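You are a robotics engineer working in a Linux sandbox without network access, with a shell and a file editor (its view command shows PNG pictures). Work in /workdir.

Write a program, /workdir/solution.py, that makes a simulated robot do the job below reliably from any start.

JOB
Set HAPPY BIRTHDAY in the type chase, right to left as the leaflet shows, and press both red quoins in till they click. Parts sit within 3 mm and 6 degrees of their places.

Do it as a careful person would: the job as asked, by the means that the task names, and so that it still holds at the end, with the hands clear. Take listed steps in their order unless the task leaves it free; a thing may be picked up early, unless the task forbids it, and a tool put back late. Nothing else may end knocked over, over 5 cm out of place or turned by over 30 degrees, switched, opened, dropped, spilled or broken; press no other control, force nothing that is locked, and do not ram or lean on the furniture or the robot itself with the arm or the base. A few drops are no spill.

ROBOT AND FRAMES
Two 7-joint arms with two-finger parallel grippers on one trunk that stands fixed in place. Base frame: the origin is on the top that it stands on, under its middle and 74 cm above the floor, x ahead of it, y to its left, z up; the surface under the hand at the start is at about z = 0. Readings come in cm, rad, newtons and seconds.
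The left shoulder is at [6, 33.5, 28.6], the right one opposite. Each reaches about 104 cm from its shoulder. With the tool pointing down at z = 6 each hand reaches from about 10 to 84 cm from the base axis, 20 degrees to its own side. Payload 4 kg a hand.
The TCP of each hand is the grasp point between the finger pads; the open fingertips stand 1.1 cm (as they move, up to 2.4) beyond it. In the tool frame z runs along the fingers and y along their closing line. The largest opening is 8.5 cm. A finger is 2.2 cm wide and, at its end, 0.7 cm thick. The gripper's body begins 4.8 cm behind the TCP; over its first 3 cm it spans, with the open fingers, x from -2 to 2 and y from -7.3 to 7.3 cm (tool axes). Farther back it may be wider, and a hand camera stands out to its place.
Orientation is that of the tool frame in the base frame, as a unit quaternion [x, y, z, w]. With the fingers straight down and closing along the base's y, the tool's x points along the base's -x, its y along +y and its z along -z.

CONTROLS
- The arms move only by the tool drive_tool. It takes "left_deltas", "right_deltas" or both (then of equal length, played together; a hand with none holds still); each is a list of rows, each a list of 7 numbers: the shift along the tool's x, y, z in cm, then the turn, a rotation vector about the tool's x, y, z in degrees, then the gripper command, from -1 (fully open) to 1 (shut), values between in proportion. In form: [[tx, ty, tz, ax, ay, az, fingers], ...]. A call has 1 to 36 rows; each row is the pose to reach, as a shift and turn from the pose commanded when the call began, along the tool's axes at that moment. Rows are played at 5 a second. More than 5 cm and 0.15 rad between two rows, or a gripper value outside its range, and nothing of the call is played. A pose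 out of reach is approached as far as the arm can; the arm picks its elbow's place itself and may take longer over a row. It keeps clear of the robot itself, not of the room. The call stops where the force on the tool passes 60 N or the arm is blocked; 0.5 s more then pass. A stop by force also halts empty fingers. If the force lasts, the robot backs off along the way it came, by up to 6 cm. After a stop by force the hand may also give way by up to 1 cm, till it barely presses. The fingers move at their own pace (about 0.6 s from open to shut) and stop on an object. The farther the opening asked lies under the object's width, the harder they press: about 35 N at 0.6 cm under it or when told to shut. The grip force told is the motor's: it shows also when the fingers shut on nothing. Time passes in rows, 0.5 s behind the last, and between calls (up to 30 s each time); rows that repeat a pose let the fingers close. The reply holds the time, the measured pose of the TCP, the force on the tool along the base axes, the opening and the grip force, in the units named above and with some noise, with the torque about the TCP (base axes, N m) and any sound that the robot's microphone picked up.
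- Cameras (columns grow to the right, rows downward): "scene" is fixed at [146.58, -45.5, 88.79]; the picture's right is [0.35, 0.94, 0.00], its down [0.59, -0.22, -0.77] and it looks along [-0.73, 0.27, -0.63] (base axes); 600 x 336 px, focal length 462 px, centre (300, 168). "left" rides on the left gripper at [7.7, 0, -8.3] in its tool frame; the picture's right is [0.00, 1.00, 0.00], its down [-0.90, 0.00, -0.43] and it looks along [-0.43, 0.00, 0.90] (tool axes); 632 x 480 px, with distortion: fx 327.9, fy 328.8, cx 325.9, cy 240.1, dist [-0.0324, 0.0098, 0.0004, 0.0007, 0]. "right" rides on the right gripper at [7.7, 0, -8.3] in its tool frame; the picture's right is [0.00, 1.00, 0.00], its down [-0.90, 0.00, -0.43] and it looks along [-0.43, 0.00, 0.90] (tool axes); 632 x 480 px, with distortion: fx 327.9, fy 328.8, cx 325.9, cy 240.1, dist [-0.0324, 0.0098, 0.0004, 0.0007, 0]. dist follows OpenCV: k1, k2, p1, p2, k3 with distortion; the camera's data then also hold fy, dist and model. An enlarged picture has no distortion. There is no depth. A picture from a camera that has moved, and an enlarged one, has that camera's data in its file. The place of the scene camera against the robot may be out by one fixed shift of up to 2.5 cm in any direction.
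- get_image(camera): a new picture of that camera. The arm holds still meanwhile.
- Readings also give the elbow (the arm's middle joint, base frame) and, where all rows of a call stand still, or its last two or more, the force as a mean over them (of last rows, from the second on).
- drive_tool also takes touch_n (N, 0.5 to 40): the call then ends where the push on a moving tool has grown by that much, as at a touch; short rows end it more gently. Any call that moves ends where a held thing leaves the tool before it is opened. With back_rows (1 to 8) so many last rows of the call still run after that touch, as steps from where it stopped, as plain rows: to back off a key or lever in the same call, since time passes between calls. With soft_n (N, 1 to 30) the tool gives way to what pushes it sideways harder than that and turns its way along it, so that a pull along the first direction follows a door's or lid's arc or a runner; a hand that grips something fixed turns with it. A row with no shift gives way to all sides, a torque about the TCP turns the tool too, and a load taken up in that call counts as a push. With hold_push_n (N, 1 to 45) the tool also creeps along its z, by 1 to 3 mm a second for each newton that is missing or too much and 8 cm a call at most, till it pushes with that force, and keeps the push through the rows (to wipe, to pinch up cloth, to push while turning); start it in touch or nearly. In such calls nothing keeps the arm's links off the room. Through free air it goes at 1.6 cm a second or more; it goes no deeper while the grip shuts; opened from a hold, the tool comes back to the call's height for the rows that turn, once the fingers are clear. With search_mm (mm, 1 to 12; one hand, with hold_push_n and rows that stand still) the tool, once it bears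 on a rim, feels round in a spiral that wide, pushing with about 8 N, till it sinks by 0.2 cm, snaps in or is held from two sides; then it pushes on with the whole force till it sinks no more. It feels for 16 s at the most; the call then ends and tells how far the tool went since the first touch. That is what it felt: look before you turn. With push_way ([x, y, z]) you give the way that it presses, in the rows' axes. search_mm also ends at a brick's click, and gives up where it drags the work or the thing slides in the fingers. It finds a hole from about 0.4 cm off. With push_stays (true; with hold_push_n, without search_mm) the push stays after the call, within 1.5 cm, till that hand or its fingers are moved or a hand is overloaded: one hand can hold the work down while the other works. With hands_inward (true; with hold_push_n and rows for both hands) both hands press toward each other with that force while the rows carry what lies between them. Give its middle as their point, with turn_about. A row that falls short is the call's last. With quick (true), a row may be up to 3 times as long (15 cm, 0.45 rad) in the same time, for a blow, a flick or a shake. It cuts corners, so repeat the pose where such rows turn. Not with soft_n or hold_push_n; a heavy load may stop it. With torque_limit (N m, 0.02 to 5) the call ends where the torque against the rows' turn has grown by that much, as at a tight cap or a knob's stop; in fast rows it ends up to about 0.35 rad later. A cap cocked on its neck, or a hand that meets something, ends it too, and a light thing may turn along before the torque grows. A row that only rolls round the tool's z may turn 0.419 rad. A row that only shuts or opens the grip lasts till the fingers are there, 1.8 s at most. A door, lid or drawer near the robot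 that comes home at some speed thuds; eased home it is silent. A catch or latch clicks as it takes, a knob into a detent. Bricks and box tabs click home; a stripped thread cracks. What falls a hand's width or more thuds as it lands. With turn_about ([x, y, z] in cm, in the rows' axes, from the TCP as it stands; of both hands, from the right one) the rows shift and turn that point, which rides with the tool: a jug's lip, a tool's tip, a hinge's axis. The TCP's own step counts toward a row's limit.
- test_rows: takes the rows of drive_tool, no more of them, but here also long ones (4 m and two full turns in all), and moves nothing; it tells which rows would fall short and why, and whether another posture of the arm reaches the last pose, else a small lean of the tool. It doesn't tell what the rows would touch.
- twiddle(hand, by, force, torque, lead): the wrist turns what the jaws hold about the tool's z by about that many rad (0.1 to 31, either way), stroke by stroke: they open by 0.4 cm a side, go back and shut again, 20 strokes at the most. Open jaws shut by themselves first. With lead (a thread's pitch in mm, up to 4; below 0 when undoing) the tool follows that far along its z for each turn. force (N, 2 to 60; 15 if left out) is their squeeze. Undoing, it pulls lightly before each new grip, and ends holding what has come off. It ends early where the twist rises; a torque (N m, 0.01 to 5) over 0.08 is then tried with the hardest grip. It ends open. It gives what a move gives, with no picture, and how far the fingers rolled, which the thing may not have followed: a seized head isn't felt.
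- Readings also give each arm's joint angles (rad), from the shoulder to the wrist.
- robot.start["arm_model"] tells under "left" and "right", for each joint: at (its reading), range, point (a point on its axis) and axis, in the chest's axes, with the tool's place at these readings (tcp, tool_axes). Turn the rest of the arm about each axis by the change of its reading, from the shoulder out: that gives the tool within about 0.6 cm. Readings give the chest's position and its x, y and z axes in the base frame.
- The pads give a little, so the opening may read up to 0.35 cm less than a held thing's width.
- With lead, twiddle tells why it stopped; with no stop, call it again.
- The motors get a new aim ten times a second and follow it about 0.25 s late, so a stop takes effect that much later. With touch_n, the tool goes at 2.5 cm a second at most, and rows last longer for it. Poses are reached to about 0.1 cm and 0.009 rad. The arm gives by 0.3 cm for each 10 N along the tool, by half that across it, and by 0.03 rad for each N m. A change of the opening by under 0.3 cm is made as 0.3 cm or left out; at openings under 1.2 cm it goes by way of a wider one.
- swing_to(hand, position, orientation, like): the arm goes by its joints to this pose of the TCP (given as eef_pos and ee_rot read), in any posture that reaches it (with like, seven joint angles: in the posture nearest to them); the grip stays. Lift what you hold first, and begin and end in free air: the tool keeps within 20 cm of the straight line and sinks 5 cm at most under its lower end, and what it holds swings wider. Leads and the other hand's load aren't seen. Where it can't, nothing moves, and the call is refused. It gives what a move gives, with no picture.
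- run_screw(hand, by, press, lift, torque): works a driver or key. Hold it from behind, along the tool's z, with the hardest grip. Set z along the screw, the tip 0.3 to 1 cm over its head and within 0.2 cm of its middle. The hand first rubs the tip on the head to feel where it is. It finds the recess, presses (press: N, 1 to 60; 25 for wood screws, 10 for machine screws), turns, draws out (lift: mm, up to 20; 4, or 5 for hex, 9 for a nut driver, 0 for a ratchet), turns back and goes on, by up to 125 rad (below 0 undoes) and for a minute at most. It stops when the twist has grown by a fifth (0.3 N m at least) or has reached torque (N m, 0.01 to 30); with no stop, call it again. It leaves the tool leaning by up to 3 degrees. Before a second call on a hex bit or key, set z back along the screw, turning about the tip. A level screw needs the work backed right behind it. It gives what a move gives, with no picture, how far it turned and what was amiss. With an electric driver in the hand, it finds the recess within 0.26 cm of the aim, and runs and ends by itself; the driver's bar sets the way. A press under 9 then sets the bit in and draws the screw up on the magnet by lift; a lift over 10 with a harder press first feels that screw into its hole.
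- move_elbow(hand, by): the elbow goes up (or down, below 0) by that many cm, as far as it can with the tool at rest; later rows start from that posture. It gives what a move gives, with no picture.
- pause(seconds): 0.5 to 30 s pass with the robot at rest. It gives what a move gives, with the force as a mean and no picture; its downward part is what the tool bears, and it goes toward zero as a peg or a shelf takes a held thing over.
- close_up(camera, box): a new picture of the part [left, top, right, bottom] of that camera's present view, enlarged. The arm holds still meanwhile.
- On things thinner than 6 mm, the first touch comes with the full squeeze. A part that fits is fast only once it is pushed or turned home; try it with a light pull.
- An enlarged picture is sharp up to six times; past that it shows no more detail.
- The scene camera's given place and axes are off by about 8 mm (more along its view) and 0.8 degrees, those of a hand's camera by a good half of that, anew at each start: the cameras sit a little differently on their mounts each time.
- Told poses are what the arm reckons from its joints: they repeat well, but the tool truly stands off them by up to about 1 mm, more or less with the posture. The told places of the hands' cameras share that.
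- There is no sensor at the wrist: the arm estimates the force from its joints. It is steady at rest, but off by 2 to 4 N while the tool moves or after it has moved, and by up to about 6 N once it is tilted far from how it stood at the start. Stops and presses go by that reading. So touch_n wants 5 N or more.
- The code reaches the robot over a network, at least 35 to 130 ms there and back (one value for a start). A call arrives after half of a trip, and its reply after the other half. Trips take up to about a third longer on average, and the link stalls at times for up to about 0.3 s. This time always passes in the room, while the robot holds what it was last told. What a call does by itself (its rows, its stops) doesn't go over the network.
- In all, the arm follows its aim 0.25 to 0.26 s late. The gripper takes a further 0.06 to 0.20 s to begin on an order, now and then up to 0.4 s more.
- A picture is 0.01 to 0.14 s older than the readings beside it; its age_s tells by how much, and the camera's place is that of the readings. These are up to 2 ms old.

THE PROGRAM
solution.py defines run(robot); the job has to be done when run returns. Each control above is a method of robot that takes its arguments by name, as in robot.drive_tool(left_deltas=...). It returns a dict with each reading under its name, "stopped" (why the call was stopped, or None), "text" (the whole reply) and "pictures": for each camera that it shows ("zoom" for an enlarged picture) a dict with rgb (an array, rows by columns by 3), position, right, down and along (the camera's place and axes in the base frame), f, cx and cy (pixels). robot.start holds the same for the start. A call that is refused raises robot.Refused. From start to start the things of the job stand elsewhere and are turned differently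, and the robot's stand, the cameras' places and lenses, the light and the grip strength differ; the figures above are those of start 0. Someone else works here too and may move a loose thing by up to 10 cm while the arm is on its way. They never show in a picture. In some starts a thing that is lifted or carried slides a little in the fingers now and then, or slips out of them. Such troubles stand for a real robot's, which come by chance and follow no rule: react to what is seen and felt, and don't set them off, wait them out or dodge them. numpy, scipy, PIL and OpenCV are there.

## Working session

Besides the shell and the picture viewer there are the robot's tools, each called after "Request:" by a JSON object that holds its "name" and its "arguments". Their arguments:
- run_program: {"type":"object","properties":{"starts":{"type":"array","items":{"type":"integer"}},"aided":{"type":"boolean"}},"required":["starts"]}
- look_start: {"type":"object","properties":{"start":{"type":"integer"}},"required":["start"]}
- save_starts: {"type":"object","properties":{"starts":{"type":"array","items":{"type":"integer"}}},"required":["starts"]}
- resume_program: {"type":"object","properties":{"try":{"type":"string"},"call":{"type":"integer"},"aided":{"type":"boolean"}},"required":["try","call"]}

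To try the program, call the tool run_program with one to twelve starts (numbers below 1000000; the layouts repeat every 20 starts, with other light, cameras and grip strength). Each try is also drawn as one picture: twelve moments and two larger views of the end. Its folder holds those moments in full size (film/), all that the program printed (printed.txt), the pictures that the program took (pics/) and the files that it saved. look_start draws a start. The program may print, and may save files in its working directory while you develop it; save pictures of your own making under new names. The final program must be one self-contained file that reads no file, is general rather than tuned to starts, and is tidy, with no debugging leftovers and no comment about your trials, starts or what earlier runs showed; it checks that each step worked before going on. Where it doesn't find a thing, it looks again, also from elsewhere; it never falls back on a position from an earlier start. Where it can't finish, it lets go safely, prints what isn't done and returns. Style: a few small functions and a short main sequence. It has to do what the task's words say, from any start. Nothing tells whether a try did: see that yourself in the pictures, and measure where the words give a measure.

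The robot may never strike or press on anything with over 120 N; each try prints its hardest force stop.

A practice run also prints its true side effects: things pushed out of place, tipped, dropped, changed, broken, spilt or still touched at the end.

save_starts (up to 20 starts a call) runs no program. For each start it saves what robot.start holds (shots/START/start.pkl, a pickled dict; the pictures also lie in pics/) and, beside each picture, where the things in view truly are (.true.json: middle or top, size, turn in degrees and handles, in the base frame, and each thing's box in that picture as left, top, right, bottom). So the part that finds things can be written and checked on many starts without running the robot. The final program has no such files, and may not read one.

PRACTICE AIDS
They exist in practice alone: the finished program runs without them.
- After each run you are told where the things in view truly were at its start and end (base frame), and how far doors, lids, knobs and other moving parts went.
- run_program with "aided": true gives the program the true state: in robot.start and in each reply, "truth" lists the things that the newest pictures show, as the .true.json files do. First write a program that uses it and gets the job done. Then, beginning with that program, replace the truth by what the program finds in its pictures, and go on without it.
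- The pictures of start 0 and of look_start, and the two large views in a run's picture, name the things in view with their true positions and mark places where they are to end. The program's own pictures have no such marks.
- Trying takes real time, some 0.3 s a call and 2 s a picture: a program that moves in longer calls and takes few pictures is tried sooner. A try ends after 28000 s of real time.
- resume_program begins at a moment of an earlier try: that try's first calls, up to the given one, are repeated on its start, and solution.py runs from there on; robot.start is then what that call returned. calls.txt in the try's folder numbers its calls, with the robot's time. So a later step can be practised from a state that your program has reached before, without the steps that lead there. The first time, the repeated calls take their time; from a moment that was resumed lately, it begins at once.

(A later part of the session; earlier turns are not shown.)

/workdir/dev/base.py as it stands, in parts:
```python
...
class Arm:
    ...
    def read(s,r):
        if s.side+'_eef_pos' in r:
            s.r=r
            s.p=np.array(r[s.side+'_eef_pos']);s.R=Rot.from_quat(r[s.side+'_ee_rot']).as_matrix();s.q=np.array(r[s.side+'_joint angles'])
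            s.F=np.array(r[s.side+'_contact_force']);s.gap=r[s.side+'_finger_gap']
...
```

Request:
{"name": "run_program", "arguments": {"starts": [144,145,149,155,156,179], "aided": true}}

```text
start 144: the program ran to its end; ended at 1962 s after 1111 calls; force stops 0; side effects: none; picture: runs/027_start144/film.png
truly, at the start (base frame, cm): wooden letter h block middle [43.9, -16.0, 1.2], turned 46.0 degrees; wooden letter a block middle [39.7, -28.2, 1.2], turned 143.0 degrees; wooden letter p block middle [18.7, -14.4, 1.2], turned -128.0 degrees; wooden letter p block middle [34.1, 28.5, 1.2], turned -134.0 degrees; wooden letter y block middle [17.5, -9.7, 1.2], turned -136.0 degrees; wooden letter b block middle [34.6, -29.3, 1.2], turned 78.0 degrees; wooden letter i block middle [16.1, 27.3, 1.2], turned 161.0 degrees; wooden letter r block middle [8.6, -11.5, 1.2], turned -4.0 degrees; wooden letter t block middle [34.7, 11.3, 1.2], turned -41.0 degrees; wooden letter h block middle [20.7, -36.7, 1.2], turned -129.0 degrees; wooden letter d block middle [16.1, 16.3, 1.2], turned 143.0 degrees; wooden letter a block middle [11.0, 5.3, 1.2], turned -7.0 degrees; wooden letter y block middle [22.6, 12.2, 1.2], turned 27.0 degrees; red quoin middle [14.0, -16.2, 1.0], turned -109.0 degrees; type leaflet middle [59.7, -4.1, 13.3], turned -91.0 degrees; wooden letter n block middle [22.8, 18.7, 1.2], turned -91.0 degrees
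truly, at the end (base frame, cm): wooden letter h block middle [31.8, -14.7, 2.0], turned -90.0 degrees; wooden letter a block middle [31.8, -12.8, 2.0], turned -90.0 degrees; wooden letter p block middle [31.8, -9.3, 2.0], turned -90.0 degrees; wooden letter p block middle [31.8, -10.9, 2.0], turned -90.0 degrees; wooden letter y block middle [31.8, -7.5, 2.0], turned -90.0 degrees; wooden letter b block middle [26.2, -17.2, 2.0], turned -90.0 degrees; wooden letter i block middle [26.2, -15.8, 2.0], turned -90.0 degrees; wooden letter r block middle [26.2, -14.4, 2.0], turned -90.0 degrees; wooden letter t block middle [26.2, -12.7, 2.0], turned -91.0 degrees; wooden letter h block middle [26.2, -10.9, 2.0], turned -91.0 degrees; wooden letter d block middle [26.2, -9.0, 2.0], turned -91.0 degrees; wooden letter a block middle [26.2, -7.0, 2.0], turned -91.0 degrees; wooden letter y block middle [26.2, -5.0, 2.0], turned -91.0 degrees; red quoin middle [26.2, -2.9, 1.8], turned -90.0 degrees; red quoin middle [31.8, -5.4, 1.8], turned 90.0 degrees
[ 297  508.2   333] MOVED wooden letter e block [23.1, -27.3, 1.2] [22.5, -27.6, 1.2]
[ 653 1168.2   794] TROUBLE the part couldn't be gripped and lifted [ 50.87 -10.99   4.36]
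[ 657 1176.7   799] MOVED type leaflet [59.7, -4.1, 13.3] [60.8, -4.0, 13.3]
[1111 1961.9  1320] END [6, 9]

start 145: the program ran to its end; ended at 2049 s after 1142 calls; force stops 0; side effects: none; picture: runs/027_start145/film.png
truly, at the start (base frame, cm): wooden letter h block middle [22.9, 19.4, 1.2], turned -144.0 degrees; wooden letter a block middle [41.6, -3.8, 1.2], turned 11.0 degrees; wooden letter p block middle [34.4, 13.5, 1.2], turned 10.0 degrees; wooden letter p block middle [38.4, 27.8, 1.2], turned -164.0 degrees; wooden letter y block middle [15.7, -7.5, 1.2], turned -60.0 degrees; wooden letter b block middle [42.2, -19.0, 1.2], turned 128.0 degrees; wooden letter i block middle [33.8, 35.7, 1.2], turned 55.0 degrees; wooden letter r block middle [11.9, -18.4, 1.2], turned 12.0 degrees; wooden letter t block middle [28.4, 32.3, 1.2], turned 168.0 degrees; wooden letter h block middle [34.6, -21.8, 1.2], turned 126.0 degrees; wooden letter d block middle [25.6, 11.8, 1.2], turned 153.0 degrees; wooden letter a block middle [29.7, 25.2, 1.2], turned -110.0 degrees; wooden letter y block middle [36.1, 8.6, 1.2], turned -50.0 degrees; red quoin middle [27.8, -28.6, 1.0], turned 178.0 degrees; red quoin middle [23.3, -37.0, 1.0], turned -105.0 degrees; type leaflet middle [58.6, -6.1, 13.3], turned -86.0 degrees
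truly, at the end (base frame, cm): wooden letter h block middle [31.8, -9.7, 2.0], turned -90.0 degrees; wooden letter a block middle [26.2, -2.1, 2.0], turned -90.0 degrees; wooden letter p block middle [31.8, -4.2, 2.0], turned -90.0 degrees; wooden letter p block middle [31.8, -5.9, 2.0], turned -90.0 degrees; wooden letter y block middle [26.2, -0.1, 2.0], turned -90.0 degrees; wooden letter b block middle [26.2, -12.2, 2.0], turned -90.0 degrees; wooden letter i block middle [26.2, -10.9, 2.0], turned -90.0 degrees; wooden letter r block middle [26.2, -9.5, 2.0], turned -90.0 degrees; wooden letter t block middle [26.2, -7.7, 2.0], turned -90.0 degrees; wooden letter h block middle [26.2, -5.9, 2.0], turned -90.0 degrees; wooden letter d block middle [26.2, -4.1, 2.0], turned -90.0 degrees; wooden letter a block middle [31.8, -7.8, 2.0], turned -90.0 degrees; wooden letter y block middle [31.8, -2.4, 2.0], turned -90.0 degrees; red quoin middle [26.2, 2.1, 1.8], turned -90.0 degrees; red quoin middle [31.8, -0.4, 1.8], turned 90.0 degrees
[ 139  232.1   153] TROUBLE the fingers met something on the way down [26.24  2.38  5.92]
[ 928 1639.2  1097] TROUBLE the part slipped out of the fingers [30.4  12.12 20.25]
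[1011 1822.3  1212] TROUBLE the part slipped out of the fingers [20.71  7.93  8.86]
[1071 1908.0  1275] TROUBLE the part slipped out of the fingers [16.93 -0.52  8.37]
[1142 2048.6  1360] END [6, 9]

start 149: the program ran to its end; ended at 1473 s after 1088 calls; force stops 0; side effects: none; picture: runs/027_start149/film.png
truly, at the start (base frame, cm): wooden letter h block middle [39.3, -8.9, 1.2], turned -18.0 degrees; wooden letter a block middle [40.6, -17.7, 1.2], turned -18.0 degrees; wooden letter p block middle [57.8, -22.8, 1.2], turned 49.0 degrees; wooden letter p block middle [52.1, -21.3, 1.2], turned 162.0 degrees; wooden letter y block middle [39.9, -0.5, 1.2], turned 132.0 degrees; wooden letter b block middle [71.9, 2.5, 1.2], turned -161.0 degrees; wooden letter i block middle [18.5, -14.2, 1.2], turned 109.0 degrees; wooden letter r block middle [86.1, -5.9, 1.2], turned 16.0 degrees; wooden letter t block middle [22.8, -0.5, 1.2], turned -62.0 degrees; wooden letter h block middle [87.8, -21.6, 1.2], turned -109.0 degrees; wooden letter d block middle [34.7, -10.3, 1.2], turned 125.0 degrees; wooden letter a block middle [34.4, 2.5, 1.2], turned -85.0 degrees; wooden letter y block middle [32.6, -16.9, 1.2], turned -29.0 degrees; red quoin middle [63.9, -15.0, 1.0], turned -71.0 degrees; red quoin middle [79.6, -1.9, 1.0], turned 144.0 degrees; type leaflet middle [42.8, 21.1, 13.3], turned 7.0 degrees
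truly, at the end (base frame, cm): wooden letter h block middle [59.7, -3.2, 2.0], turned 0.0 degrees; wooden letter a block middle [15.6, 1.8, 1.2], turned -169.0 degrees; wooden letter p block middle [54.3, -3.2, 2.0], turned 0.0 degrees; wooden letter p block middle [55.9, -3.2, 2.0], turned 0.0 degrees; wooden letter y block middle [41.6, -15.4, 1.2], turned 91.0 degrees; wooden letter b block middle [62.2, -8.8, 2.0], turned 0.0 degrees; wooden letter i block middle [59.1, -8.8, 1.3], turned 180.0 degrees; wooden letter r block middle [47.0, -18.0, 1.2], turned -33.0 degrees; wooden letter t block middle [22.8, -0.5, 1.2], turned -62.0 degrees; wooden letter h block middle [87.8, -21.6, 1.2], turned -109.0 degrees; wooden letter d block middle [34.7, -10.3, 1.2], turned 125.0 degrees; wooden letter a block middle [57.8, -3.2, 2.0], turned 0.0 degrees; wooden letter y block middle [52.5, -3.2, 2.0], turned 0.0 degrees; red quoin middle [57.0, -18.0, 1.0], turned -166.0 degrees; red quoin middle [50.4, -3.2, 1.8], turned 0.0 degrees; type leaflet middle [42.8, 21.1, 13.3], turned 7.0 degrees
[ 250  362.2   259] TROUBLE the part couldn't be gripped and lifted [ 32.42 -16.76   3.55]
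[ 683 1044.1   736] TROUBLE the part couldn't be gripped and lifted [59.21 -8.79  4.32]
[ 719 1091.8   772] TROUBLE the part couldn't be gripped and lifted [59.26 -8.82  4.34]
[ 740 1112.8   790] TROUBLE the part couldn't be gripped and lifted [58.59 -8.74  4.34]
[ 761 1135.0   808] TROUBLE the part couldn't be gripped and lifted [59.82 -8.82  4.35]
[ 782 1156.8   827] TROUBLE the part couldn't be gripped and lifted [59.9  -8.85  4.3 ]
[ 803 1179.2   847] TROUBLE the part couldn't be gripped and lifted [59.22 -8.82  5.71]
[ 824 1201.0   865] TROUBLE the part couldn't be gripped and lifted [59.3  -8.79  5.71]
[ 845 1226.3   886] TROUBLE the part couldn't be gripped and lifted [59.25 -8.78  5.66]
[ 866 1247.7   904] TROUBLE the part couldn't be gripped and lifted [59.19 -8.74  5.73]
[ 887 1271.9   924] TROUBLE the part couldn't be gripped and lifted [58.6  -8.78  4.36]
[ 908 1294.5   943] TROUBLE the part couldn't be gripped and lifted [58.46 -8.78  5.26]
[ 929 1317.8   962] TROUBLE the part couldn't be gripped and lifted [58.51 -8.76  5.27]
[ 943 1328.8   978] TROUBLE no way was found to take the part [54.63 -6.12 16.97]
[ 955 1339.7   994] TROUBLE no way was found to take the part [54.66 -6.21 17.  ]
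[ 967 1350.6  1009] TROUBLE no way was found to take the part [54.68 -6.22 16.99]
[ 979 1361.5  1025] TROUBLE no way was found to take the part [54.66 -6.18 17.02]
[ 991 1372.5  1046] TROUBLE no way was found to take the part [54.7  -6.18 17.01]
[1003 1383.4  1061] TROUBLE no way was found to take the part [54.67 -6.14 17.01]
[1015 1394.1  1076] TROUBLE no way was found to take the part [54.67 -6.18 17.03]
[1027 1404.4  1091] TROUBLE no way was found to take the part [54.69 -6.21 16.98]
[1039 1415.3  1107] TROUBLE no way was found to take the part [54.73 -6.15 17.01]
[1051 1426.1  1121] TROUBLE no way was found to take the part [54.78 -6.17 16.94]
[1063 1436.4  1135] TROUBLE no way was found to take the part [54.65 -6.12 17.  ]
[1075 1446.4  1149] TROUBLE no way was found to take the part [54.66 -6.14 17.  ]
[1087 1457.2  1163] TROUBLE no way was found to take the part [54.66 -6.2  16.99]
[1087 1457.2  1163] TROUBLE the I couldn't be set: no way was found to take the part [54.66 -6.2  16.99]
Not done (the I couldn't be set: no way was found to take the part). Still to set: I R T H D A Y quoin
[1088 1473.2  1169] END [6, 1]

start 155: the program ran to its end; ended at 1745 s after 1223 calls; force stops 0; side effects: none; picture: runs/027_start155/film.png
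truly, at the start (base frame, cm): wooden letter h block middle [46.9, -23.0, 1.2], turned -98.0 degrees; wooden letter a block middle [85.6, -12.3, 1.2], turned 158.0 degrees; wooden letter p block middle [34.2, -0.3, 1.2], turned 39.0 degrees; wooden letter p block middle [50.2, 7.0, 1.2], turned -142.0 degrees; wooden letter y block middle [75.5, 14.2, 1.2], turned 50.0 degrees; wooden letter b block middle [49.5, -13.8, 1.2], turned -36.0 degrees; wooden letter i block middle [54.6, -19.9, 1.2], turned 174.0 degrees; wooden letter r block middle [67.9, 7.3, 1.2], turned 66.0 degrees; wooden letter t block middle [31.5, -18.8, 1.2], turned -148.0 degrees; wooden letter h block middle [73.8, -4.1, 1.2], turned 73.0 degrees; wooden letter d block middle [55.6, 3.3, 1.2], turned 38.0 degrees; wooden letter a block middle [21.6, 12.8, 1.2], turned -9.0 degrees; wooden letter y block middle [27.3, -0.8, 1.2], turned 178.0 degrees; red quoin middle [73.1, 1.2, 1.0], turned -26.0 degrees; red quoin middle [81.9, -19.8, 1.0], turned -31.0 degrees; type leaflet middle [51.3, 23.3, 13.3], turned 0.0 degrees
truly, at the end (base frame, cm): wooden letter h block middle [62.1, -17.5, 1.2], turned -26.0 degrees; wooden letter a block middle [57.8, -3.2, 2.0], turned 0.0 degrees; wooden letter p block middle [55.9, -3.2, 2.0], turned 0.0 degrees; wooden letter p block middle [54.3, -3.2, 2.0], turned 0.0 degrees; wooden letter y block middle [52.5, -3.2, 2.0], turned 0.0 degrees; wooden letter b block middle [62.2, -8.8, 2.0], turned 0.0 degrees; wooden letter i block middle [59.0, -8.8, 1.3], turned 0.0 degrees; wooden letter r block middle [61.1, -13.8, 0.9], turned -149.0 degrees; wooden letter t block middle [31.5, -18.8, 1.2], turned -148.0 degrees; wooden letter h block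 middle [59.7, -3.2, 2.0], turned 0.0 degrees; wooden letter d block middle [55.6, 3.3, 1.2], turned 38.0 degrees; wooden letter a block middle [21.6, 12.8, 1.2], turned -9.0 degrees; wooden letter y block middle [35.4, -7.0, 1.0], turned -154.0 degrees; red quoin middle [36.0, -12.2, 1.0], turned 141.0 degrees; red quoin middle [50.4, -3.2, 1.8], turned -180.0 degrees; type leaflet middle [51.3, 23.3, 13.3], turned 0.0 degrees
7.0   816] TROUBLE the part couldn't be gripped and lifted [59.13 -8.94  4.36]
[ 781 1229.9   836] TROUBLE the part couldn't be gripped and lifted [59.11 -8.96  4.35]
[ 800 1253.5   855] TROUBLE the fingers met something on the way down [59.12 -8.92  4.95]
[ 818 1276.7   873] TROUBLE the fingers met something on the way down [59.21 -8.89  4.95]
[ 837 1301.1   892] TROUBLE the part couldn't be gripped and lifted [58.49 -8.92  4.32]
[ 858 1324.8   911] TROUBLE the part couldn't be gripped and lifted [58.41 -8.91  4.36]
[ 877 1347.7   930] TROUBLE the fingers met something on the way down [59.14 -8.27  4.99]
[ 895 1370.0   948] TROUBLE the fingers met something on the way down [59.08 -8.31  4.98]
[ 916 1395.5   969] TROUBLE the part couldn't be gripped and lifted [59.11 -8.9   5.72]
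[ 937 1418.3   989] TROUBLE the part couldn't be gripped and lifted [59.7  -8.94  4.31]
[ 956 1441.8  1010] TROUBLE the fingers met something on the way down [59.15 -9.59  4.98]
[ 976 1466.9  1032] TROUBLE the part couldn't be gripped and lifted [59.08 -8.89  5.7 ]
[ 995 1490.0  1055] TROUBLE the fingers met something on the way down [59.12 -9.56  4.98]
[1015 1514.9  1075] TROUBLE the part couldn't be gripped and lifted [59.12 -8.88  5.7 ]
[1034 1538.8  1093] TROUBLE the part couldn't be gripped and lifted [59.12 -8.88  5.75]
[1053 1561.6  1112] TROUBLE the part couldn't be gripped and lifted [59.09 -8.94  4.38]
[1073 1582.7  1130] TROUBLE the part couldn't be gripped and lifted [59.11 -8.9   4.3 ]
[1093 1605.5  1148] TROUBLE the part couldn't be gripped and lifted [58.36 -8.86  5.27]
[1114 1628.1  1167] TROUBLE the part couldn't be gripped and lifted [58.3  -8.93  5.33]
[1135 1651.9  1186] TROUBLE the part couldn't be gripped and lifted [59.13 -8.91  4.39]
[1156 1675.3  1204] TROUBLE the part couldn't be gripped and lifted [59.05 -8.95  4.31]
[1170 1686.1  1219] TROUBLE no way was found to take the part [54.57 -6.29 16.9 ]
[1182 1696.9  1234] TROUBLE no way was found to take the part [54.54 -6.29 17.  ]
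[1194 1707.7  1248] TROUBLE no way was found to take the part [54.61 -6.3  16.98]
[1206 1718.3  1263] TROUBLE no way was found to take the part [54.65 -6.33 16.95]
[1218 1729.1  1277] TROUBLE no way was found to take the part [54.59 -6.32 16.97]
[1222 1734.5  1282] TROUBLE the I couldn't be set: no way was found to take the part [50.09 -3.69 17.03]
Not done (the I couldn't be set: no way was found to take the part). Still to set: I R T H D A Y quoin
[1223 1744.9  1286] END [6, 1]

start 156: the program ran to its end; ended at 2464 s after 1675 calls; force stops 0; side effects: none; picture: runs/027_start156/film.png
truly, at the start (base frame, cm): wooden letter h block middle [39.5, -11.7, 1.2], turned 173.0 degrees; wooden letter a block middle [28.5, -21.2, 1.2], turned 36.0 degrees; wooden letter p block middle [12.0, 24.6, 1.2], turned 119.0 degrees; wooden letter p block middle [17.5, -7.7, 1.2], turned -42.0 degrees; wooden letter y block middle [49.3, -23.5, 1.2], turned -175.0 degrees; wooden letter b block middle [13.5, -26.7, 1.2], turned 37.0 degrees; wooden letter i block middle [28.3, 31.5, 1.2], turned 117.0 degrees; wooden letter r block middle [27.5, -31.7, 1.2], turned -56.0 degrees; wooden letter t block middle [29.6, 25.1, 1.2], turned -168.0 degrees; wooden letter h block middle [14.6, -31.2, 1.2], turned -57.0 degrees; wooden letter d block middle [19.2, 13.2, 1.2], turned -16.0 degrees; wooden letter a block middle [20.6, 20.1, 1.2], turned -116.0 degrees; wooden letter y block middle [32.5, 13.8, 1.2], turned 142.0 degrees; red quoin middle [27.7, -13.3, 1.0], turned 61.0 degrees; red quoin middle [9.5, -22.1, 1.0], turned 57.0 degrees; type leaflet middle [57.4, 4.1, 13.3], turned -83.0 degrees
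truly, at the end (base frame, cm): wooden letter a block middle [31.8, -2.8, 2.0], turned -90.0 degrees; wooden letter p block middle [31.8, -0.9, 2.0], turned -90.0 degrees; wooden letter p block middle [31.8, 0.7, 2.0], turned -90.0 degrees; wooden letter y block middle [49.3, -23.5, 1.2], turned -175.0 degrees; wooden letter b block middle [26.2, -7.2, 2.0], turned -90.0 degrees; wooden letter i block middle [26.2, -5.9, 2.0], turned -90.0 degrees; wooden letter r block middle [26.2, -4.5, 2.0], turned -90.0 degrees; wooden letter t block middle [26.2, -2.7, 2.0], turned -90.0 degrees; wooden letter h block middle [31.8, -4.7, 2.0], turned -90.0 degrees; wooden letter d block middle [19.2, 13.2, 1.2], turned -16.0 degrees; wooden letter a block middle [20.6, 20.1, 1.2], turned -116.0 degrees; wooden letter y block middle [31.8, 2.5, 2.0], turned -90.0 degrees; red quoin middle [13.3, 7.5, 1.0], turned -23.0 degrees; red quoin middle [31.8, 4.6, 1.8], turned 90.0 degrees
[ 199  292.2   205] TROUBLE the part slipped out of the fingers [17.34 -0.61  8.36]
[ 305  506.0   338] TROUBLE the part slipped out of the fingers [13.8  -1.14  7.43]
[ 338  562.5   373] TROUBLE the part couldn't be gripped and lifted [15.3  -5.22  2.88]
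[ 406  670.3   450] TROUBLE the part slipped out of the fingers [ 51.06 -28.7    8.36]
[ 679 1075.9   740] TROUBLE the part couldn't be gripped and lifted [25.38  5.21  5.16]
[ 698 1099.1   760] TROUBLE the part couldn't be gripped and lifted [25.43  5.09  5.17]
[ 751 1212.7   829] TROUBLE the part slipped out of the fingers [ 8.92 -5.47 10.49]
[ 932 1506.4  1023] TROUBLE no way was found to take the part [ 37.98 -28.01  44.05]
[ 991 1553.9  1065] TROUBLE no way was found to take the part [ 38.03 -27.97  43.98]
[1119 1831.9  1236] TROUBLE the part slipped out of the fingers [ 37.34 -20.24   6.29]
[1234 2047.7  1371] TROUBLE the part slipped out of the fingers [37.37 18.83  8.35]
[1351 2161.2  1458] TROUBLE no way was found to take the part [ 38.   -27.98  44.  ]
[1405 2189.7  1480] TROUBLE no way was found to take the part [ 37.92 -28.02  44.01]
[1464 2237.1  1516] TROUBLE no way was found to take the part [ 38.02 -28.    43.97]
[1581 2362.6  1607] TROUBLE no way was found to take the part [ 38.04 -27.96  43.98]
[1654 2416.5  1647] TROUBLE no way was found to take the part [ 38.01 -27.96  43.98]
[1674 2458.0  1671] TROUBLE the H couldn't be set: no way was found to take the part [36.75 51.96 17.01]
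Not done (the H couldn't be set: no way was found to take the part). Still to set: H D A Y quoin
[1675 2464.0  1674] END [6, 4]

start 179: the program ran to its end; ended at 1633 s after 970 calls; force stops 0; side effects: type spare e was pushed out of place; picture: runs/027_start179/film.png
truly, at the start (base frame, cm): wooden letter h block middle [56.3, -3.1, 1.2], turned 24.0 degrees; wooden letter a block middle [43.2, -3.2, 1.2], turned 160.0 degrees; wooden letter p block middle [79.4, 4.2, 1.2], turned -88.0 degrees; wooden letter p block middle [66.6, -10.3, 1.2], turned -57.0 degrees; wooden letter y block middle [49.6, 21.5, 1.2], turned 97.0 degrees; wooden letter b block middle [40.3, 7.2, 1.2], turned 64.0 degrees; wooden letter i block middle [61.5, -3.6, 1.2], turned -169.0 degrees; wooden letter r block middle [33.0, -6.5, 1.2], turned -125.0 degrees; wooden letter t block middle [73.5, 4.4, 1.2], turned 52.0 degrees; wooden letter h block middle [27.7, -2.4, 1.2], turned 135.0 degrees; wooden letter d block middle [73.5, 18.0, 1.2], turned -69.0 degrees; wooden letter a block middle [66.0, 26.4, 1.2], turned 39.0 degrees; wooden letter y block middle [78.3, -7.7, 1.2], turned 88.0 degrees; red quoin middle [38.9, 1.9, 1.0], turned -154.0 degrees; red quoin middle [42.0, 15.9, 1.0], turned 34.0 degrees; type leaflet middle [58.8, -24.8, 13.3], turned 180.0 degrees
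truly, at the end (base frame, cm): wooden letter h block middle [50.3, 3.2, 2.0], turned -180.0 degrees; wooden letter a block middle [57.9, 8.8, 2.0], turned -180.0 degrees; wooden letter p block middle [55.7, 3.2, 2.0], turned -179.0 degrees; wooden letter p block middle [54.1, 3.2, 2.0], turned -180.0 degrees; wooden letter y block middle [57.6, 3.2, 2.0], turned 179.0 degrees; wooden letter b block middle [47.8, 8.8, 2.0], turned -180.0 degrees; wooden letter i block middle [49.2, 8.8, 2.0], turned -180.0 degrees; wooden letter r block middle [50.6, 8.8, 2.0], turned -180.0 degrees; wooden letter t block middle [52.3, 8.8, 2.0], turned -180.0 degrees; wooden letter h block middle [54.1, 8.8, 2.0], turned -180.0 degrees; wooden letter d block middle [56.0, 8.8, 2.0], turned 180.0 degrees; wooden letter a block middle [52.2, 3.2, 2.0], turned -180.0 degrees; wooden letter y block middle [60.0, 8.8, 2.0], turned 179.0 degrees; red quoin middle [59.6, 3.2, 1.8], turned 0.0 degrees; red quoin middle [62.1, 8.8, 1.8], turned 180.0 degrees; type leaflet middle [58.8, -24.8, 13.3], turned 180.0 degrees
[ 899 1511.7  1036] MOVED wooden letter e block [37.7, 11.9, 1.2] [35.4, 11.8, 1.2]
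[ 970 1632.5  1122] END [6, 9]
```

```bash
cd /workdir; dev/lg 027_start156 | awk -F'[][]' '{split($2,a," "); if (a[1]>=1225 && a[1]<=1360) print}' | grep -v "verify\|aim_camera" | cut -c1-200 | head -60
```

```text
[1225 2039.0  1365] < hover_over (G(left tw180 ln0 sh0.41 pl1.1 direct) T[  37.     19.5  -168.07]b0.0m1.00) 
[1228 2039.0  1366] > take  G(left tw180 ln0 sh0.41 pl1.1 direct) T[  37.06   19.47 -168.08]b0.0m0.03
[1233 2046.2  1370] > set_part  G(left tw180 ln0 sh0.41 pl1.1 direct)
[1234 2047.7  1371]   TEXT swing_to ['stopped (left hand): the held thing left the tool; the commanded pose is now the measured one']
[1234 2047.7  1371] TROUBLE the part slipped out of the fingers [37.37 18.83  8.35]
[1236 2049.3  1372]   TRUTH [('t block', [36.9, 19.1, 1.2], -164.0, 0)]
[1241 2054.0  1377] < look_down None  TRUE [('t block', [36.9, 19.1, 1.2], -164.0, 0)]
[1243 2057.4  1379] < measure_chase True [28.95 -0.05] 270.06 
[1243 2057.4  1379] < look_down None  TRUE [('p block', [31.8, -0.9, 2.0], -90.0, 0), ('p block', [31.8, 0.7, 2.0], -90.0, 0), ('y block', [31.8, 2.5, 2.0], -90.0, 0)]
[1243 2057.4  1379] > bring  T
[1245 2061.8  1381] < hover_over (G(left tw180 ln0 sh0.41 pl1.1 direct) T[  36.86   19.06 -163.79]b0.0m0.02) 
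[1248 2061.8  1382] > take  G(left tw180 ln0 sh0.41 pl1.1 direct) T[  36.88   19.09 -163.91]b0.0m0.03
[1253 2068.8  1386] > set_part  G(left tw180 ln0 sh0.41 pl1.1 direct)
[1255 2075.1  1391] < measure_chase True [28.96 -0.03] 270.09 HELD T off [ 0.   -0.06 -0.27] yaw -90.0 tilt 0
[1257 2078.6  1394] < lower_into_slot 1.97 asked 1.97 sideways 0.01
[1262 2084.8  1399] < set_part None ends [-5.55  1.82]
[1262 2084.8  1399] > seek 
[1265 2088.2  1402] < look_down None  TRUE []
[1265 2088.2  1402] > seek 
[1268 2093.4  1405] < look_down None  TRUE [('d block', [19.2, 13.2, 1.2], -16.0, 0)]
[1268 2093.4  1405] > seek 
[1271 2097.2  1408] < look_down None  TRUE [('n block', [22.8, 28.7, 1.2], -91.0, 0)]
[1271 2097.2  1408] > seek 
[1273 2100.1  1410] < look_down None  TRUE []
[1273 2100.1  1410] > seek 
[1275 2105.8  1414] < look_down None  TRUE []
[1275 2105.8  1414] > seek 
[1277 2108.6  1416] < look_down None  TRUE []
[1277 2108.6  1416] > seek 
[1279 2111.5  1419] < look_down None  TRUE []
[1279 2111.5  1419] > seek 
[1281 2114.2  1421] < look_down None  TRUE []
[1281 2114.2  1421] > seek 
[1285 2123.9  1426] < look_down None  TRUE []
[1285 2123.9  1426] > seek 
[1287 2127.1  1428] < look_down None  TRUE []
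[1287 2127.1  1428] > seek 
[1289 2131.7  1431] < look_down None  TRUE []
[1289 2131.7  1431] > seek 
[1291 2134.6  1433] < look_down None  TRUE []
[1291 2134.6  1433] > seek 
[1293 2137.8  1436] < look_down None  TRUE []
[1293 2137.8  1436] > seek 
[1296 2141.6  1439] < look_down None None[  2.48 -27.55   0.  ]b0.0m1.00[2.8 2.8] TRUE []
[1296 2141.6  1439] > seek 
[1298 2145.9  1441]   REFUSED swing_to left [  7.71 -27.55  17.01] it found no way there; nothing moved
[1299 2145.9  1441]   REFUSED swing_to left [  7.01 -24.93  17.01] it found no way there; nothing moved
[1300 2145.9  1441]   REFUSED swing_to left [  7.01 -30.16  17.01] it found no way there; nothing moved
[1301 2145.9  1441]   REFUSED swing_to left [  5.1  -23.02  17.01] it found no way there; nothing moved
[1302 2145.9  1441]   REFUSED swing_to left [  2.48 -22.32  17.01] it found no way there; nothing moved
[1303 2145.9  1441]   REFUSED swing_to left [  2.48 -26.61  17.82] it found no way there; nothing moved
[1306 2149.8  1444] < look_down None[  2.33 -28.18  90.  ]b0.0m1.00 None[  2.5  -31.34  68.2 ]b0.0m1.00[1.98 0.8 ] None[  2.33 -28.18  90.  ]b0.0m1.00[2.24 2.24] TRUE [('h block', [2.7, -27.9, 1.2], -
[1306 2149.8  1444] > seek 
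[1307 2149.8  1445]   REFUSED swing_to left [  7.03 -28.72  17.01] it found no way there; nothing moved
[1308 2149.8  1445]   REFUSED swing_to left [  7.73 -31.34  17.01] it found no way there; nothing moved
[1309 2149.8  1445]   REFUSED swing_to left [  5.12 -26.81  17.01] it found no way there; nothing moved
[1310 2149.8  1445]   REFUSED swing_to left [  2.5  -26.11  17.01] it found no way there; nothing moved
[1311 2149.8  1445]   REFUSED swing_to left [  2.97 -32.15  17.82] it found no way there; nothing moved
[1312 2149.8  1445]   REFUSED swing_to left [  2.97 -30.52  17.82] it found no way there; nothing moved
[1315 2152.9  1448] < look_down None None[  2.24 -28.32  84.81]b0.0m1.00[2.81 2.17] TRUE [('h block', [2.7, -27.9, 1.2], -5.0, 90)]
```

```bash
cd /workdir && dev/lg 027_start179 | awk -F'[][]' '{split($2,a," "); if (a[1]>=860) print}' | grep -v "verify\|aim_camera" | cut -c1-260 | head -60
```

```text
[ 864 1450.7   991] > bring  Y
[ 866 1454.7   993] < hover_over (G(left tw180 ln0 sh0.28 pl1.1 direct) Y[54.5  -8.   88.15]b0.0m1.00) 
[ 869 1454.7   994] > take  G(left tw180 ln0 sh0.28 pl1.1 direct) Y[54.48 -7.98 88.17]b0.0m0.03
[ 874 1461.4   998] > set_part  G(left tw180 ln0 sh0.28 pl1.1 direct)
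[ 876 1476.4  1011] < measure_chase True [54.96  6.08] 180.02 HELD Y off [0.05 0.02 0.01] yaw -180.0 tilt 0
[ 878 1480.2  1014] < lower_into_slot -5.61 asked -5.61 sideways 0.09
[ 883 1486.6  1020] < set_part None ends [-5.61 -5.99]
[ 883 1486.6  1020] > bring  quoin
[ 885 1495.9  1024] < hover_over (G(left tw0 ln0 sh-0.25 pl1.1 direct) quoin[ 32.64   1.03 123.41]b0.0m0.00) 
[ 888 1495.9  1025] > take  G(left tw0 ln0 sh-0.25 pl1.1 direct) quoin[ 32.63   1.01 123.23]b0.0m0.01
[ 897 1510.2  1035] DROP quoin at [10.81 -4.66]
[ 897 1510.2  1035] TROUBLE the part slipped out of the fingers (on purpose) [48.75  7.64  9.06]
[ 899 1511.7  1036] MOVED wooden letter e block [37.7, 11.9, 1.2] [35.4, 11.8, 1.2]
[ 899 1511.7  1036]   TRUTH [('h block', [50.3, 3.2, 2.0], -180.0, 0), ('b block', [47.8, 8.8, 2.0], -180.0, 0), ('i block', [49.2, 8.8, 2.0], -180.0, 0), ('r block', [50.6, 8.8, 2.0], -180.0, 0), ('t block', [52.3, 8.8,
[ 903 1515.0  1043] < measure_chase True [54.97  6.04] 180.03 
[ 903 1515.0  1043] < look_down None None[36.   15.83 63.43]b0.0m1.00[2.22 3.36] TRUE [('b block', [47.8, 8.8, 2.0], -180.0, 0), ('i block', [49.2, 8.8, 2.0], -180.0, 0), ('r block', [50.6, 8.8, 2.0], -180.0, 0), ('t blo
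[ 906 1517.8  1046] < measure_chase True [54.99  6.03] 180.00 
[ 906 1517.8  1046] < look_down None None[36.26 15.65 67.44]b0.0m0.00[1.94 2.34] TRUE [('p block', [55.7, 3.2, 2.0], -179.0, 0), ('p block', [54.1, 3.2, 2.0], -180.0, 0), ('y block', [57.6, 3.2, 2.0], 179.0, 0), ('t bloc
[ 906 1517.8  1046] > seek 
[ 909 1521.5  1051] < look_down None[36.24 15.67 66.8 ]b0.0m1.00 None[36.24 15.67 66.8 ]b0.0m1.00[2.16 2.56] TRUE [('red quoin', [36.3, 15.6, 1.0], -113.0, 0), ('e block', [35.4, 11.8, 1.2], -51.0, 0)]
[ 909 1521.5  1051] > seek 
[ 912 1523.8  1054] < look_down None[36.24 15.67 67.38]b0.0m1.00 None[36.24 15.67 67.38]b0.0m1.00[2.18 2.58] TRUE [('red quoin', [36.3, 15.6, 1.0], -113.0, 0), ('e block', [35.4, 11.8, 1.2], -51.0, 0)]
[ 912 1523.8  1054] > recover  None[36.24 15.67 67.38]b0.0m1.00
[ 912 1523.8  1054] > take_stray  None[36.24 15.67 67.38]b0.0m1.00
[ 914 1530.3  1059] < hover_over (G(left tw180 ln0 sh0.00 pl1.2 fetch) None[36.24 15.67 67.38]b-0.7m1.00) 
[ 914 1530.3  1059] > take  G(left tw180 ln0 sh0.00 pl1.2 fetch) None[36.24 15.67 67.38]b-0.7m1.00
[ 919 1536.3  1062] > put_down 
[ 924 1544.3  1068] > seek 
[ 928 1548.0  1072] < look_down None[29.43  9.5  66.8 ]b0.0m1.00 None[29.43  9.5  66.8 ]b0.0m1.00[2.17 2.57] TRUE [('red quoin', [29.5, 9.4, 1.0], -113.0, 0)]
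[ 928 1548.0  1072] > recover  None[29.43  9.5  66.8 ]b0.0m1.00
[ 938 1586.6  1090] ATTITUDE 4 [0. 0. 1.] [('red quoin', [29.5, 9.4, 1.0], -113.0, 0)]
[ 938 1586.6  1090] > bring  quoin
[ 940 1591.7  1093] < hover_over (G(right tw0 ln0 sh-0.25 pl1.1 direct) quoin[  29.43    9.5  -113.21]b0.0m0.00) 
[ 943 1591.7  1094] > take  G(right tw0 ln0 sh-0.25 pl1.1 direct) quoin[  29.4     9.31 -112.63]b0.0m0.01
[ 948 1598.2  1097] > set_part  G(right tw0 ln0 sh-0.25 pl1.1 direct)
[ 950 1601.9  1101] < measure_chase True [54.94  5.85] 180.03 HELD quoin off [-0.18 -0.01  0.07] yaw -180.0 tilt 0
[ 952 1606.5  1105] < lower_into_slot -7.03 asked -7.03 sideways -0.13
[ 955 1608.7  1106] > press_quoin  1
[ 968 1621.1  1116]   TEXT drive_tool ['heard: snap']
[ 969 1622.5  1117] < set_part None ends [-5.61 -8.03]
[ 969 1622.5  1117] > leave 
[ 970 1632.5  1122] END [6, 9]
```

```bash
cd /workdir && dev/lg 027_start156 | grep -n "h block', \[[0-9]\.\|h block', \[1[0-9]\.\|H\[ *[0-9]\.\|H\[ *1[0-9]\.\|None\[ *[2-9]\.[0-9]* *-2\|None\[ *1[0-9]\.[0-9]* *-[23]" | cut -c1-230 | head -20; ls runs/027_start156/pics | head -5; dev/lg 027_start156 all | awk -F'[][]' '{split($2,a," "); if (a[1]>=735 && a[1]<=756) print}' | cut -c1-220
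```

```text
23:[  47   81.0    59] < look_down None None[ 28.37 -30.66   0.  ]b0.0m1.00[2.8 2.8] None[ 14.04 -26.2    0.  ]b0.0m1.00[2.8 2.8] None[ 15.29 -30.45   0.  ]b0.0m1.00[2.8 2.8] TRUE [('red quoin', [27.7, -13.3, 1.0], 61.0, 0)
32:[  67  111.3    78] < look_down None None[ 14.04 -26.2    0.  ]b0.0m1.00[2.8 2.8] None[ 15.29 -30.45   0.  ]b0.0m1.00[2.8 2.8] None[33.79 -8.39 75.07]b1.8m1.00[2.53 2.77] TRUE []
35:[  69  114.2    80] < look_down None None[ 14.04 -26.2    0.  ]b0.0m1.00[2.8 2.8] None[ 15.29 -30.45   0.  ]b0.0m1.00[2.8 2.8] None[33.82 -8.42 74.74]b1.8m1.00[2.72 2.94] TRUE []
39:[  72  117.3    83] < look_down None[33.75 -8.31 75.96]b1.8m1.00 None[ 15.29 -30.45   0.  ]b0.0m1.00[2.8 2.8] None[33.75 -8.31 75.96]b1.8m1.00[2.44 2.7 ] TRUE [('h block', [33.7, -8.5, 2.7], 169.0, 90)]
47:[  90  145.8   104] < look_down None None[ 34.98 -14.95   0.  ]b0.0m1.00[2.8 2.8] TRUE [('h block', [14.6, -31.2, 1.2], -57.0, 0)]
49:[  92  158.2   108] < hover_over (G(right tw270 ln-40 sh0.00 pl1.2 fetch) H[ 14.73 -31.1  -57.17]b0.0m0.05) 
51:[  95  160.4   111] < hover_over (G(right tw90 ln-40 sh0.00 pl1.2 fetch) H[ 14.76 -31.02 122.69]b0.0m0.07) 
52:[  98  160.4   114] > take  G(right tw90 ln-40 sh0.00 pl1.2 fetch) H[ 14.73 -31.03 122.71]b0.0m0.07
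55:[ 111  182.3   126] < hover_over (G(right tw180 ln0 sh0.33 pl1.1 direct) H[ 17.    -0.5  122.71]b0.0m1.00) 
57:[ 114  183.9   128] < hover_over (G(right tw0 ln0 sh-0.33 pl1.1 direct) H[ 16.91  -0.43 -57.17]b0.0m0.04) 
58:[ 117  183.9   129] > take  G(right tw0 ln0 sh-0.33 pl1.1 direct) H[ 16.91  -0.44 -56.93]b0.0m0.05
151:[ 288  466.0   316] < look_down None[14.53 -0.36 53.13]b0.0m1.00 None[20.83 -1.32 19.98]b0.0m1.00[2.51 2.57] None[14.53 -0.36 53.13]b0.0m1.00[2.3  2.53] TRUE [('h block', [14.5, -0.6, 0.9], 53.0, 90)]
167:[ 307  507.6   339]   TRUTH [('h block', [15.3, -5.2, 0.9], -25.0, 90), ('p block', [20.9, -1.4, 0.8], 34.0, 90)]
178:[ 318  519.9   351] < look_down None[15.27 -5.27 65.56]b0.0m1.00 None[20.76 -1.45 18.43]b0.0m1.00[2.48 2.53] None[15.27 -5.27 65.56]b0.0m1.00[2.51 2.3 ] TRUE [('h block', [15.3, -5.2, 0.9], -25.0, 90)]
181:[ 321  522.3   354] < look_down None[15.28 -5.25 66.04]b0.0m1.00 None[20.77 -1.42 20.56]b0.0m1.00[2.53 2.51] None[15.28 -5.25 66.04]b0.0m1.00[2.51 2.29] TRUE [('h block', [15.3, -5.2, 0.9], -25.0, 90)]
208:[ 352  574.5   386] < look_down None[17.56  2.34 68.2 ]b0.0m1.00 None[20.94 -1.32 18.44]b0.0m1.00[2.35 2.63] None[17.56  2.34 68.2 ]b0.0m1.00[2.54 2.3 ] TRUE [('h block', [17.4, 2.2, 0.9], -24.0, 90)]
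241:[ 408  671.9   451]   TRUTH [('h block', [17.4, 2.2, 0.9], -24.0, 90), ('p block', [51.2, -29.1, 1.2], -62.0, 0)]
255:[ 433  701.3   472]   TRUTH [('h block', [17.4, 2.2, 0.9], -24.0, 90), ('a block', [31.8, -2.8, 2.0], -90.0, 0), ('p block', [31.8, -0.9, 2.0], -90.0, 0), ('p block', [31.8, 5.8, 2.6], 100.0, 90)]
320:[ 540  879.1   602]   TRUTH [('h block', [17.4, 2.2, 0.9], -24.0, 90), ('red quoin', [43.7, -0.8, 1.0], 41.0, 180)]
367:[ 660 1054.0   721]   TRUTH [('h block', [17.4, 2.2, 0.9], -24.0, 90), ('i block', [26.1, 5.5, 1.8], -178.0, 90), ('red quoin', [43.7, -0.8, 1.0], 41.0, 180)]
000_left.json
000_left.png
000_right.json
000_right.png
000_scene.json
[ 735 1165.8   805]     swing r [13.87  3.55 13.52] err [ 0.02 -0.01 -0.04] q [ 1.64  0.53 -0.05  1.9   0.5   1.01  0.74] gap 8.52 F [-2.7 -2.5 -1.2]
[ 736 1165.8   805] > aim_camera  [17.45  2.12  1.19] 22
[ 737 1172.1   808]     swing r [ 38. -28.  44.] err [-0.03  0.    0.01] q [ 0.31  0.02  0.17  1.41 -0.    1.71  2.59] gap 8.52 F [-3.2  1.2 -0.9]
[ 738 1179.3   811]     swing l [16.02 -1.46 13.52] err [0.   0.02 0.04] q [1.47 0.62 0.01 1.71 0.22 1.23 0.38] gap 8.52 F [ 1.  -0.5 -0.8]
[ 739 1179.3   812] > aim_camera  [17.45  2.12  1.19] 22
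[ 740 1182.5   813]     swing l [21.02  0.69 13.52] err [ 0.03  0.   -0.02] q [ 0.95  0.6   0.02  1.74 -0.25  1.2  -0.41] gap 8.52 F [ 3.3  0.9 -1.2]
[ 741 1182.5   813] < darkest_on_side 0.7632792 tw 0 2r-b 0.76 r-b 0.23 ratio 0.75
[ 741 1182.5   813] < darkest_on_side 0.2678088 tw 90 2r-b 0.27 r-b 0.05 ratio 0.40
[ 741 1182.5   813] < darkest_on_side 0.9021986 tw 180 2r-b 0.90 r-b 0.26 ratio 0.70
[ 741 1182.5   813] < darkest_on_side 0.4684519 tw 270 2r-b 0.47 r-b 0.13 ratio 0.59
[ 741 1182.5   813] > take_stray  None[17.45  2.12 68.2 ]b0.0m1.00 (G(right tw90 ln60 sh0.69 pl1.2 fetch) G(right tw270 ln-30 sh-0.69 pl1.2 fetch) G(left tw90 ln60 sh0.69 pl1.2 fetch) G(left tw270 ln-30 sh-0.69 pl1.2 fet
[ 742 1192.2   817]     swing l [38. 28. 44.] err [0.05 0.01 0.  ] q [ 0.16  0.03  0.01  1.4  -0.    1.71  2.6 ] gap 8.52 F [-0.1 -1.2 -0.1]
[ 743 1198.8   820]     swing r [16.12  2.65  7.53] err [-0.06  0.02 -0.04] q [ 1.66  0.67 -0.02  1.95  0.62  0.89  0.6 ] gap 8.52 F [-3.2  0.1 -1.2]
[ 744 1200.0   821]     drive r [16.12  2.65  7.53] at [-0.01  0.01 -0.03] F [-3.   0.3 -1.5] gap 4.73  
[ 744 1200.0   821] < hover_over (G(right tw270 ln-30 sh-0.69 pl1.2 fetch) None[17.45  2.12 68.2 ]b-0.4m1.00) 
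[ 744 1200.0   821] > take  G(right tw270 ln-30 sh-0.69 pl1.2 fetch) None[17.45  2.12 68.2 ]b-0.4m1.00
[ 745 1201.0   821]     drive r [16.12  2.65  7.53] at [-0.01  0.01 -0.04] F [-3.   0.2 -1.5] gap 3.72  
[ 746 1202.0   821]     drive r [16.12  2.65  4.73] at [ 0.01 -0.02  0.02] F [-2.6  0.9 -3.1] gap 3.72  
[ 747 1203.8   822]     drive r [16.12  2.65  2.73] at [-0.03  0.    0.03] F [-2.8  0.2 -1. ] gap 3.72  t7
[ 748 1205.0   823]     drive r [16.12  2.65  2.73] at [-0.03  0.    0.02] F [-2.9  0.2 -0.9] gap 2.4  
[ 749 1206.2   824]     drive r [16.12  2.65  7.53] at [ 0.   -0.03  0.02] F [-1.7 -0.9 -0.2] gap 2.4  
[ 749 1206.2   824] > put_down 
[ 750 1210.5   827]     swing r [10.8  -9.18 12.69] err [0.04 0.02 0.01] q [ 1.17  0.61 -0.01  1.92 -0.16  1.25  1.74] gap 2.4 F [-4.1 -1.5 -0.2]
[ 751 1212.7   829]   TEXT swing_to ['stopped (right hand): the held thing left the tool; the commanded pose is now the measured one']
[ 751 1212.7   829] TROUBLE the part slipped out of the fingers [ 8.92 -5.47 10.49]
[ 753 1214.4   830]   TRUTH [('h block', [2.8, -27.5, 1.5], -5.0, 114), ('i block', [12.1, -3.1, 0.5], -60.0, 90), ('red quoin', [43.7, -0.8, 1.0], 41.0, 180)]
[ 753 1214.4   830]     swing r [ 8.92 -5.47 10.49] err [0. 0. 0.] q [ 1.02  0.67 -0.01  1.97 -0.41  1.14  2.1 ] gap 0.0 F [-2.7 -0.2  2. ]
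[ 753 1214.4   830] > aim_camera  [ 8.92 -5.47 10.49] 26
[ 754 1216.6   832]     swing r [14.15 -5.47 17.01] err [-0.   -0.02 -0.01] q [ 1.    0.24 -0.05  2.13 -0.27  0.92  2.28] gap 0.0 F [-3.1 -0.7 -1.4]
[ 755 1218.0   833]     drive r [14.15 -5.47 17.01] at [-0.   -0.   -0.01] F [-3.1 -0.6 -1.4] gap 8.52  
```

```bash
cd /workdir && cat > dev/slips.py <<'EOF'
import glob,re
for f in sorted(glob.glob("runs/0[12][0-9]_*/log.txt")):
    if int(f[5:8])<19: continue
    L=open(f).read().split("\n")
    for i,l in enumerate(L):
        if "TROUBLE" in l and "slipped" in l and "purpose" not in l:
            ctx=[m for m in L[:i] if "] > " in m and "aim_camera" not in m][-1][20:60]
            last=[m for m in L[max(0,i-3):i+5] if "  drive" in m or "  swing" in m or "TEXT" in m]
            kind=[m for m in L[i-2:i] if "TEXT" in m]
            print(f[5:17], ctx.strip()[:34].ljust(34), (kind[0].split("TEXT")[1].split()[0] if kind else "?").ljust(10), l.split("fingers")[1])
EOF
python3 dev/slips.py
```

```text
019_start0/l > set_part  0 [50.52 -3.16  0.  ]  swing_to    [54.18 -5.12  9.07]
019_start0/l > set_part  1 [57.76 -8.78 -0.  ]  swing_to    [57.08 -9.03  9.19]
019_start13/ > set_part  1 [26.21 -9.4   4.71]  swing_to    [ 36.84 -19.81   8.5 ]
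019_start14/ > set_part  1 [57.62 -8.67  0.  ]  swing_to    [ 54.6  -17.54   8.66]
019_start8/l > set_part  1 [55.83 -8.78  6.28]  swing_to    [64.5   3.27  8.42]
020_start15/ > set_part  G(right tw0 ln0 sh-0.2 swing_to    [29.94 12.22  8.55]
020_start15/ > set_part  G(right tw0 ln0 sh-0.4 swing_to    [ 61.55 -13.95   8.55]
020_start15/ > put_down                         drive_tool  [43.86  5.93  7.7 ]
020_start15/ > put_down                         swing_to    [38.19  4.03  8.2 ]
020_start15/ > inspect  [44.58  5.39  0.79]     drive_tool  [44.11  5.9   7.65]
020_start15/ > put_down                         drive_tool  [43.86  7.89  7.64]
020_start15/ > approach  quoin                  drive_tool  [38.2   4.38  8.2 ]
020_start19/ > put_down                         swing_to    [57.97 -9.99  8.38]
020_start19/ > put_down                         drive_tool  [51.98 -7.97  6.59]
020_start19/ > put_down                         drive_tool  [50.   -6.01  4.23]
020_start7/l > set_part  G(right tw0 ln0 sh-0.3 swing_to    [59.48 -3.51  9.13]
020_start7/l > put_down                         swing_to    [ 55.98 -17.99   7.63]
020_start7/l > inspect  [56.95 -3.86  5.21]     drive_tool  [56.63 -3.44  5.73]
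020_start7/l > put_down                         drive_tool  [ 50.06 -26.01   4.47]
021_start7/l > put_down                         swing_to    [ 68.22 -12.53  28.55]
022_start15/ > put_down                         swing_to    [ 65.58 -14.33   8.24]
022_start18/ > set_part  G(right tw0 ln0 sh-0.4 swing_to    [52.42 -7.44  8.87]
022_start18/ > put_down                         drive_tool  [ 57.   -17.56   5.25]
022_start27/ > take  G(right tw180 ln-30 sh-0.6 drive_tool  [ 63.28 -18.55   7.55]
024_start102 > set_part  G(right tw0 ln0 sh-0.3 swing_to    [43.09 -6.98  8.42]
024_start102 > put_down                         swing_to    [34.95 -5.36  7.33]
024_start119 > set_part  G(left tw0 ln0 sh-0.33 swing_to    [39.36 -1.3   8.79]
024_start119 > take  G(left tw0 ln0 sh-0.28 pl1 drive_tool  [60.54  9.54  9.14]
024_start119 > put_down                         swing_to    [65.88 16.93 25.67]
024_start119 > take  G(left tw180 ln0 sh0.30 pl drive_tool  [60.46 17.5   8.4 ]
024_start119 > put_down                         swing_to    [62.84 15.99 22.18]
025_start129 > take  G(right tw0 ln0 sh-0.25 pl drive_tool  [ 63.8  -14.86   8.34]
026_start140 > put_down                         swing_to    [ 74.74 -10.36   8.75]
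026_start141 > set_part  G(left tw0 ln0 sh-0.43 swing_to    [46.31 -4.12  9.88]
026_start159 > set_part  G(left tw0 ln0 sh-0.23 swing_to    [64.3  20.95  8.59]
026_start159 > set_part  G(left tw0 ln0 sh-0.25 swing_to    [47.04  2.28  8.67]
027_start145 > put_down                         swing_to    [30.4  12.12 20.25]
027_start145 > set_part  G(right tw0 ln0 sh-0.2 swing_to    [20.71  7.93  8.86]
027_start145 > put_down                         swing_to    [16.93 -0.52  8.37]
027_start156 > put_down                         swing_to    [17.34 -0.61  8.36]
027_start156 > put_down                         swing_to    [13.8  -1.14  7.43]
027_start156 > take  G(right tw0 ln0 sh-0.43 pl drive_tool  [ 51.06 -28.7    8.36]
027_start156 > put_down                         swing_to    [ 8.92 -5.47 10.49]
027_start156 > put_down                         drive_tool  [ 37.34 -20.24   6.29]
027_start156 > set_part  G(left tw180 ln0 sh0.4 swing_to    [37.37 18.83  8.35]
```

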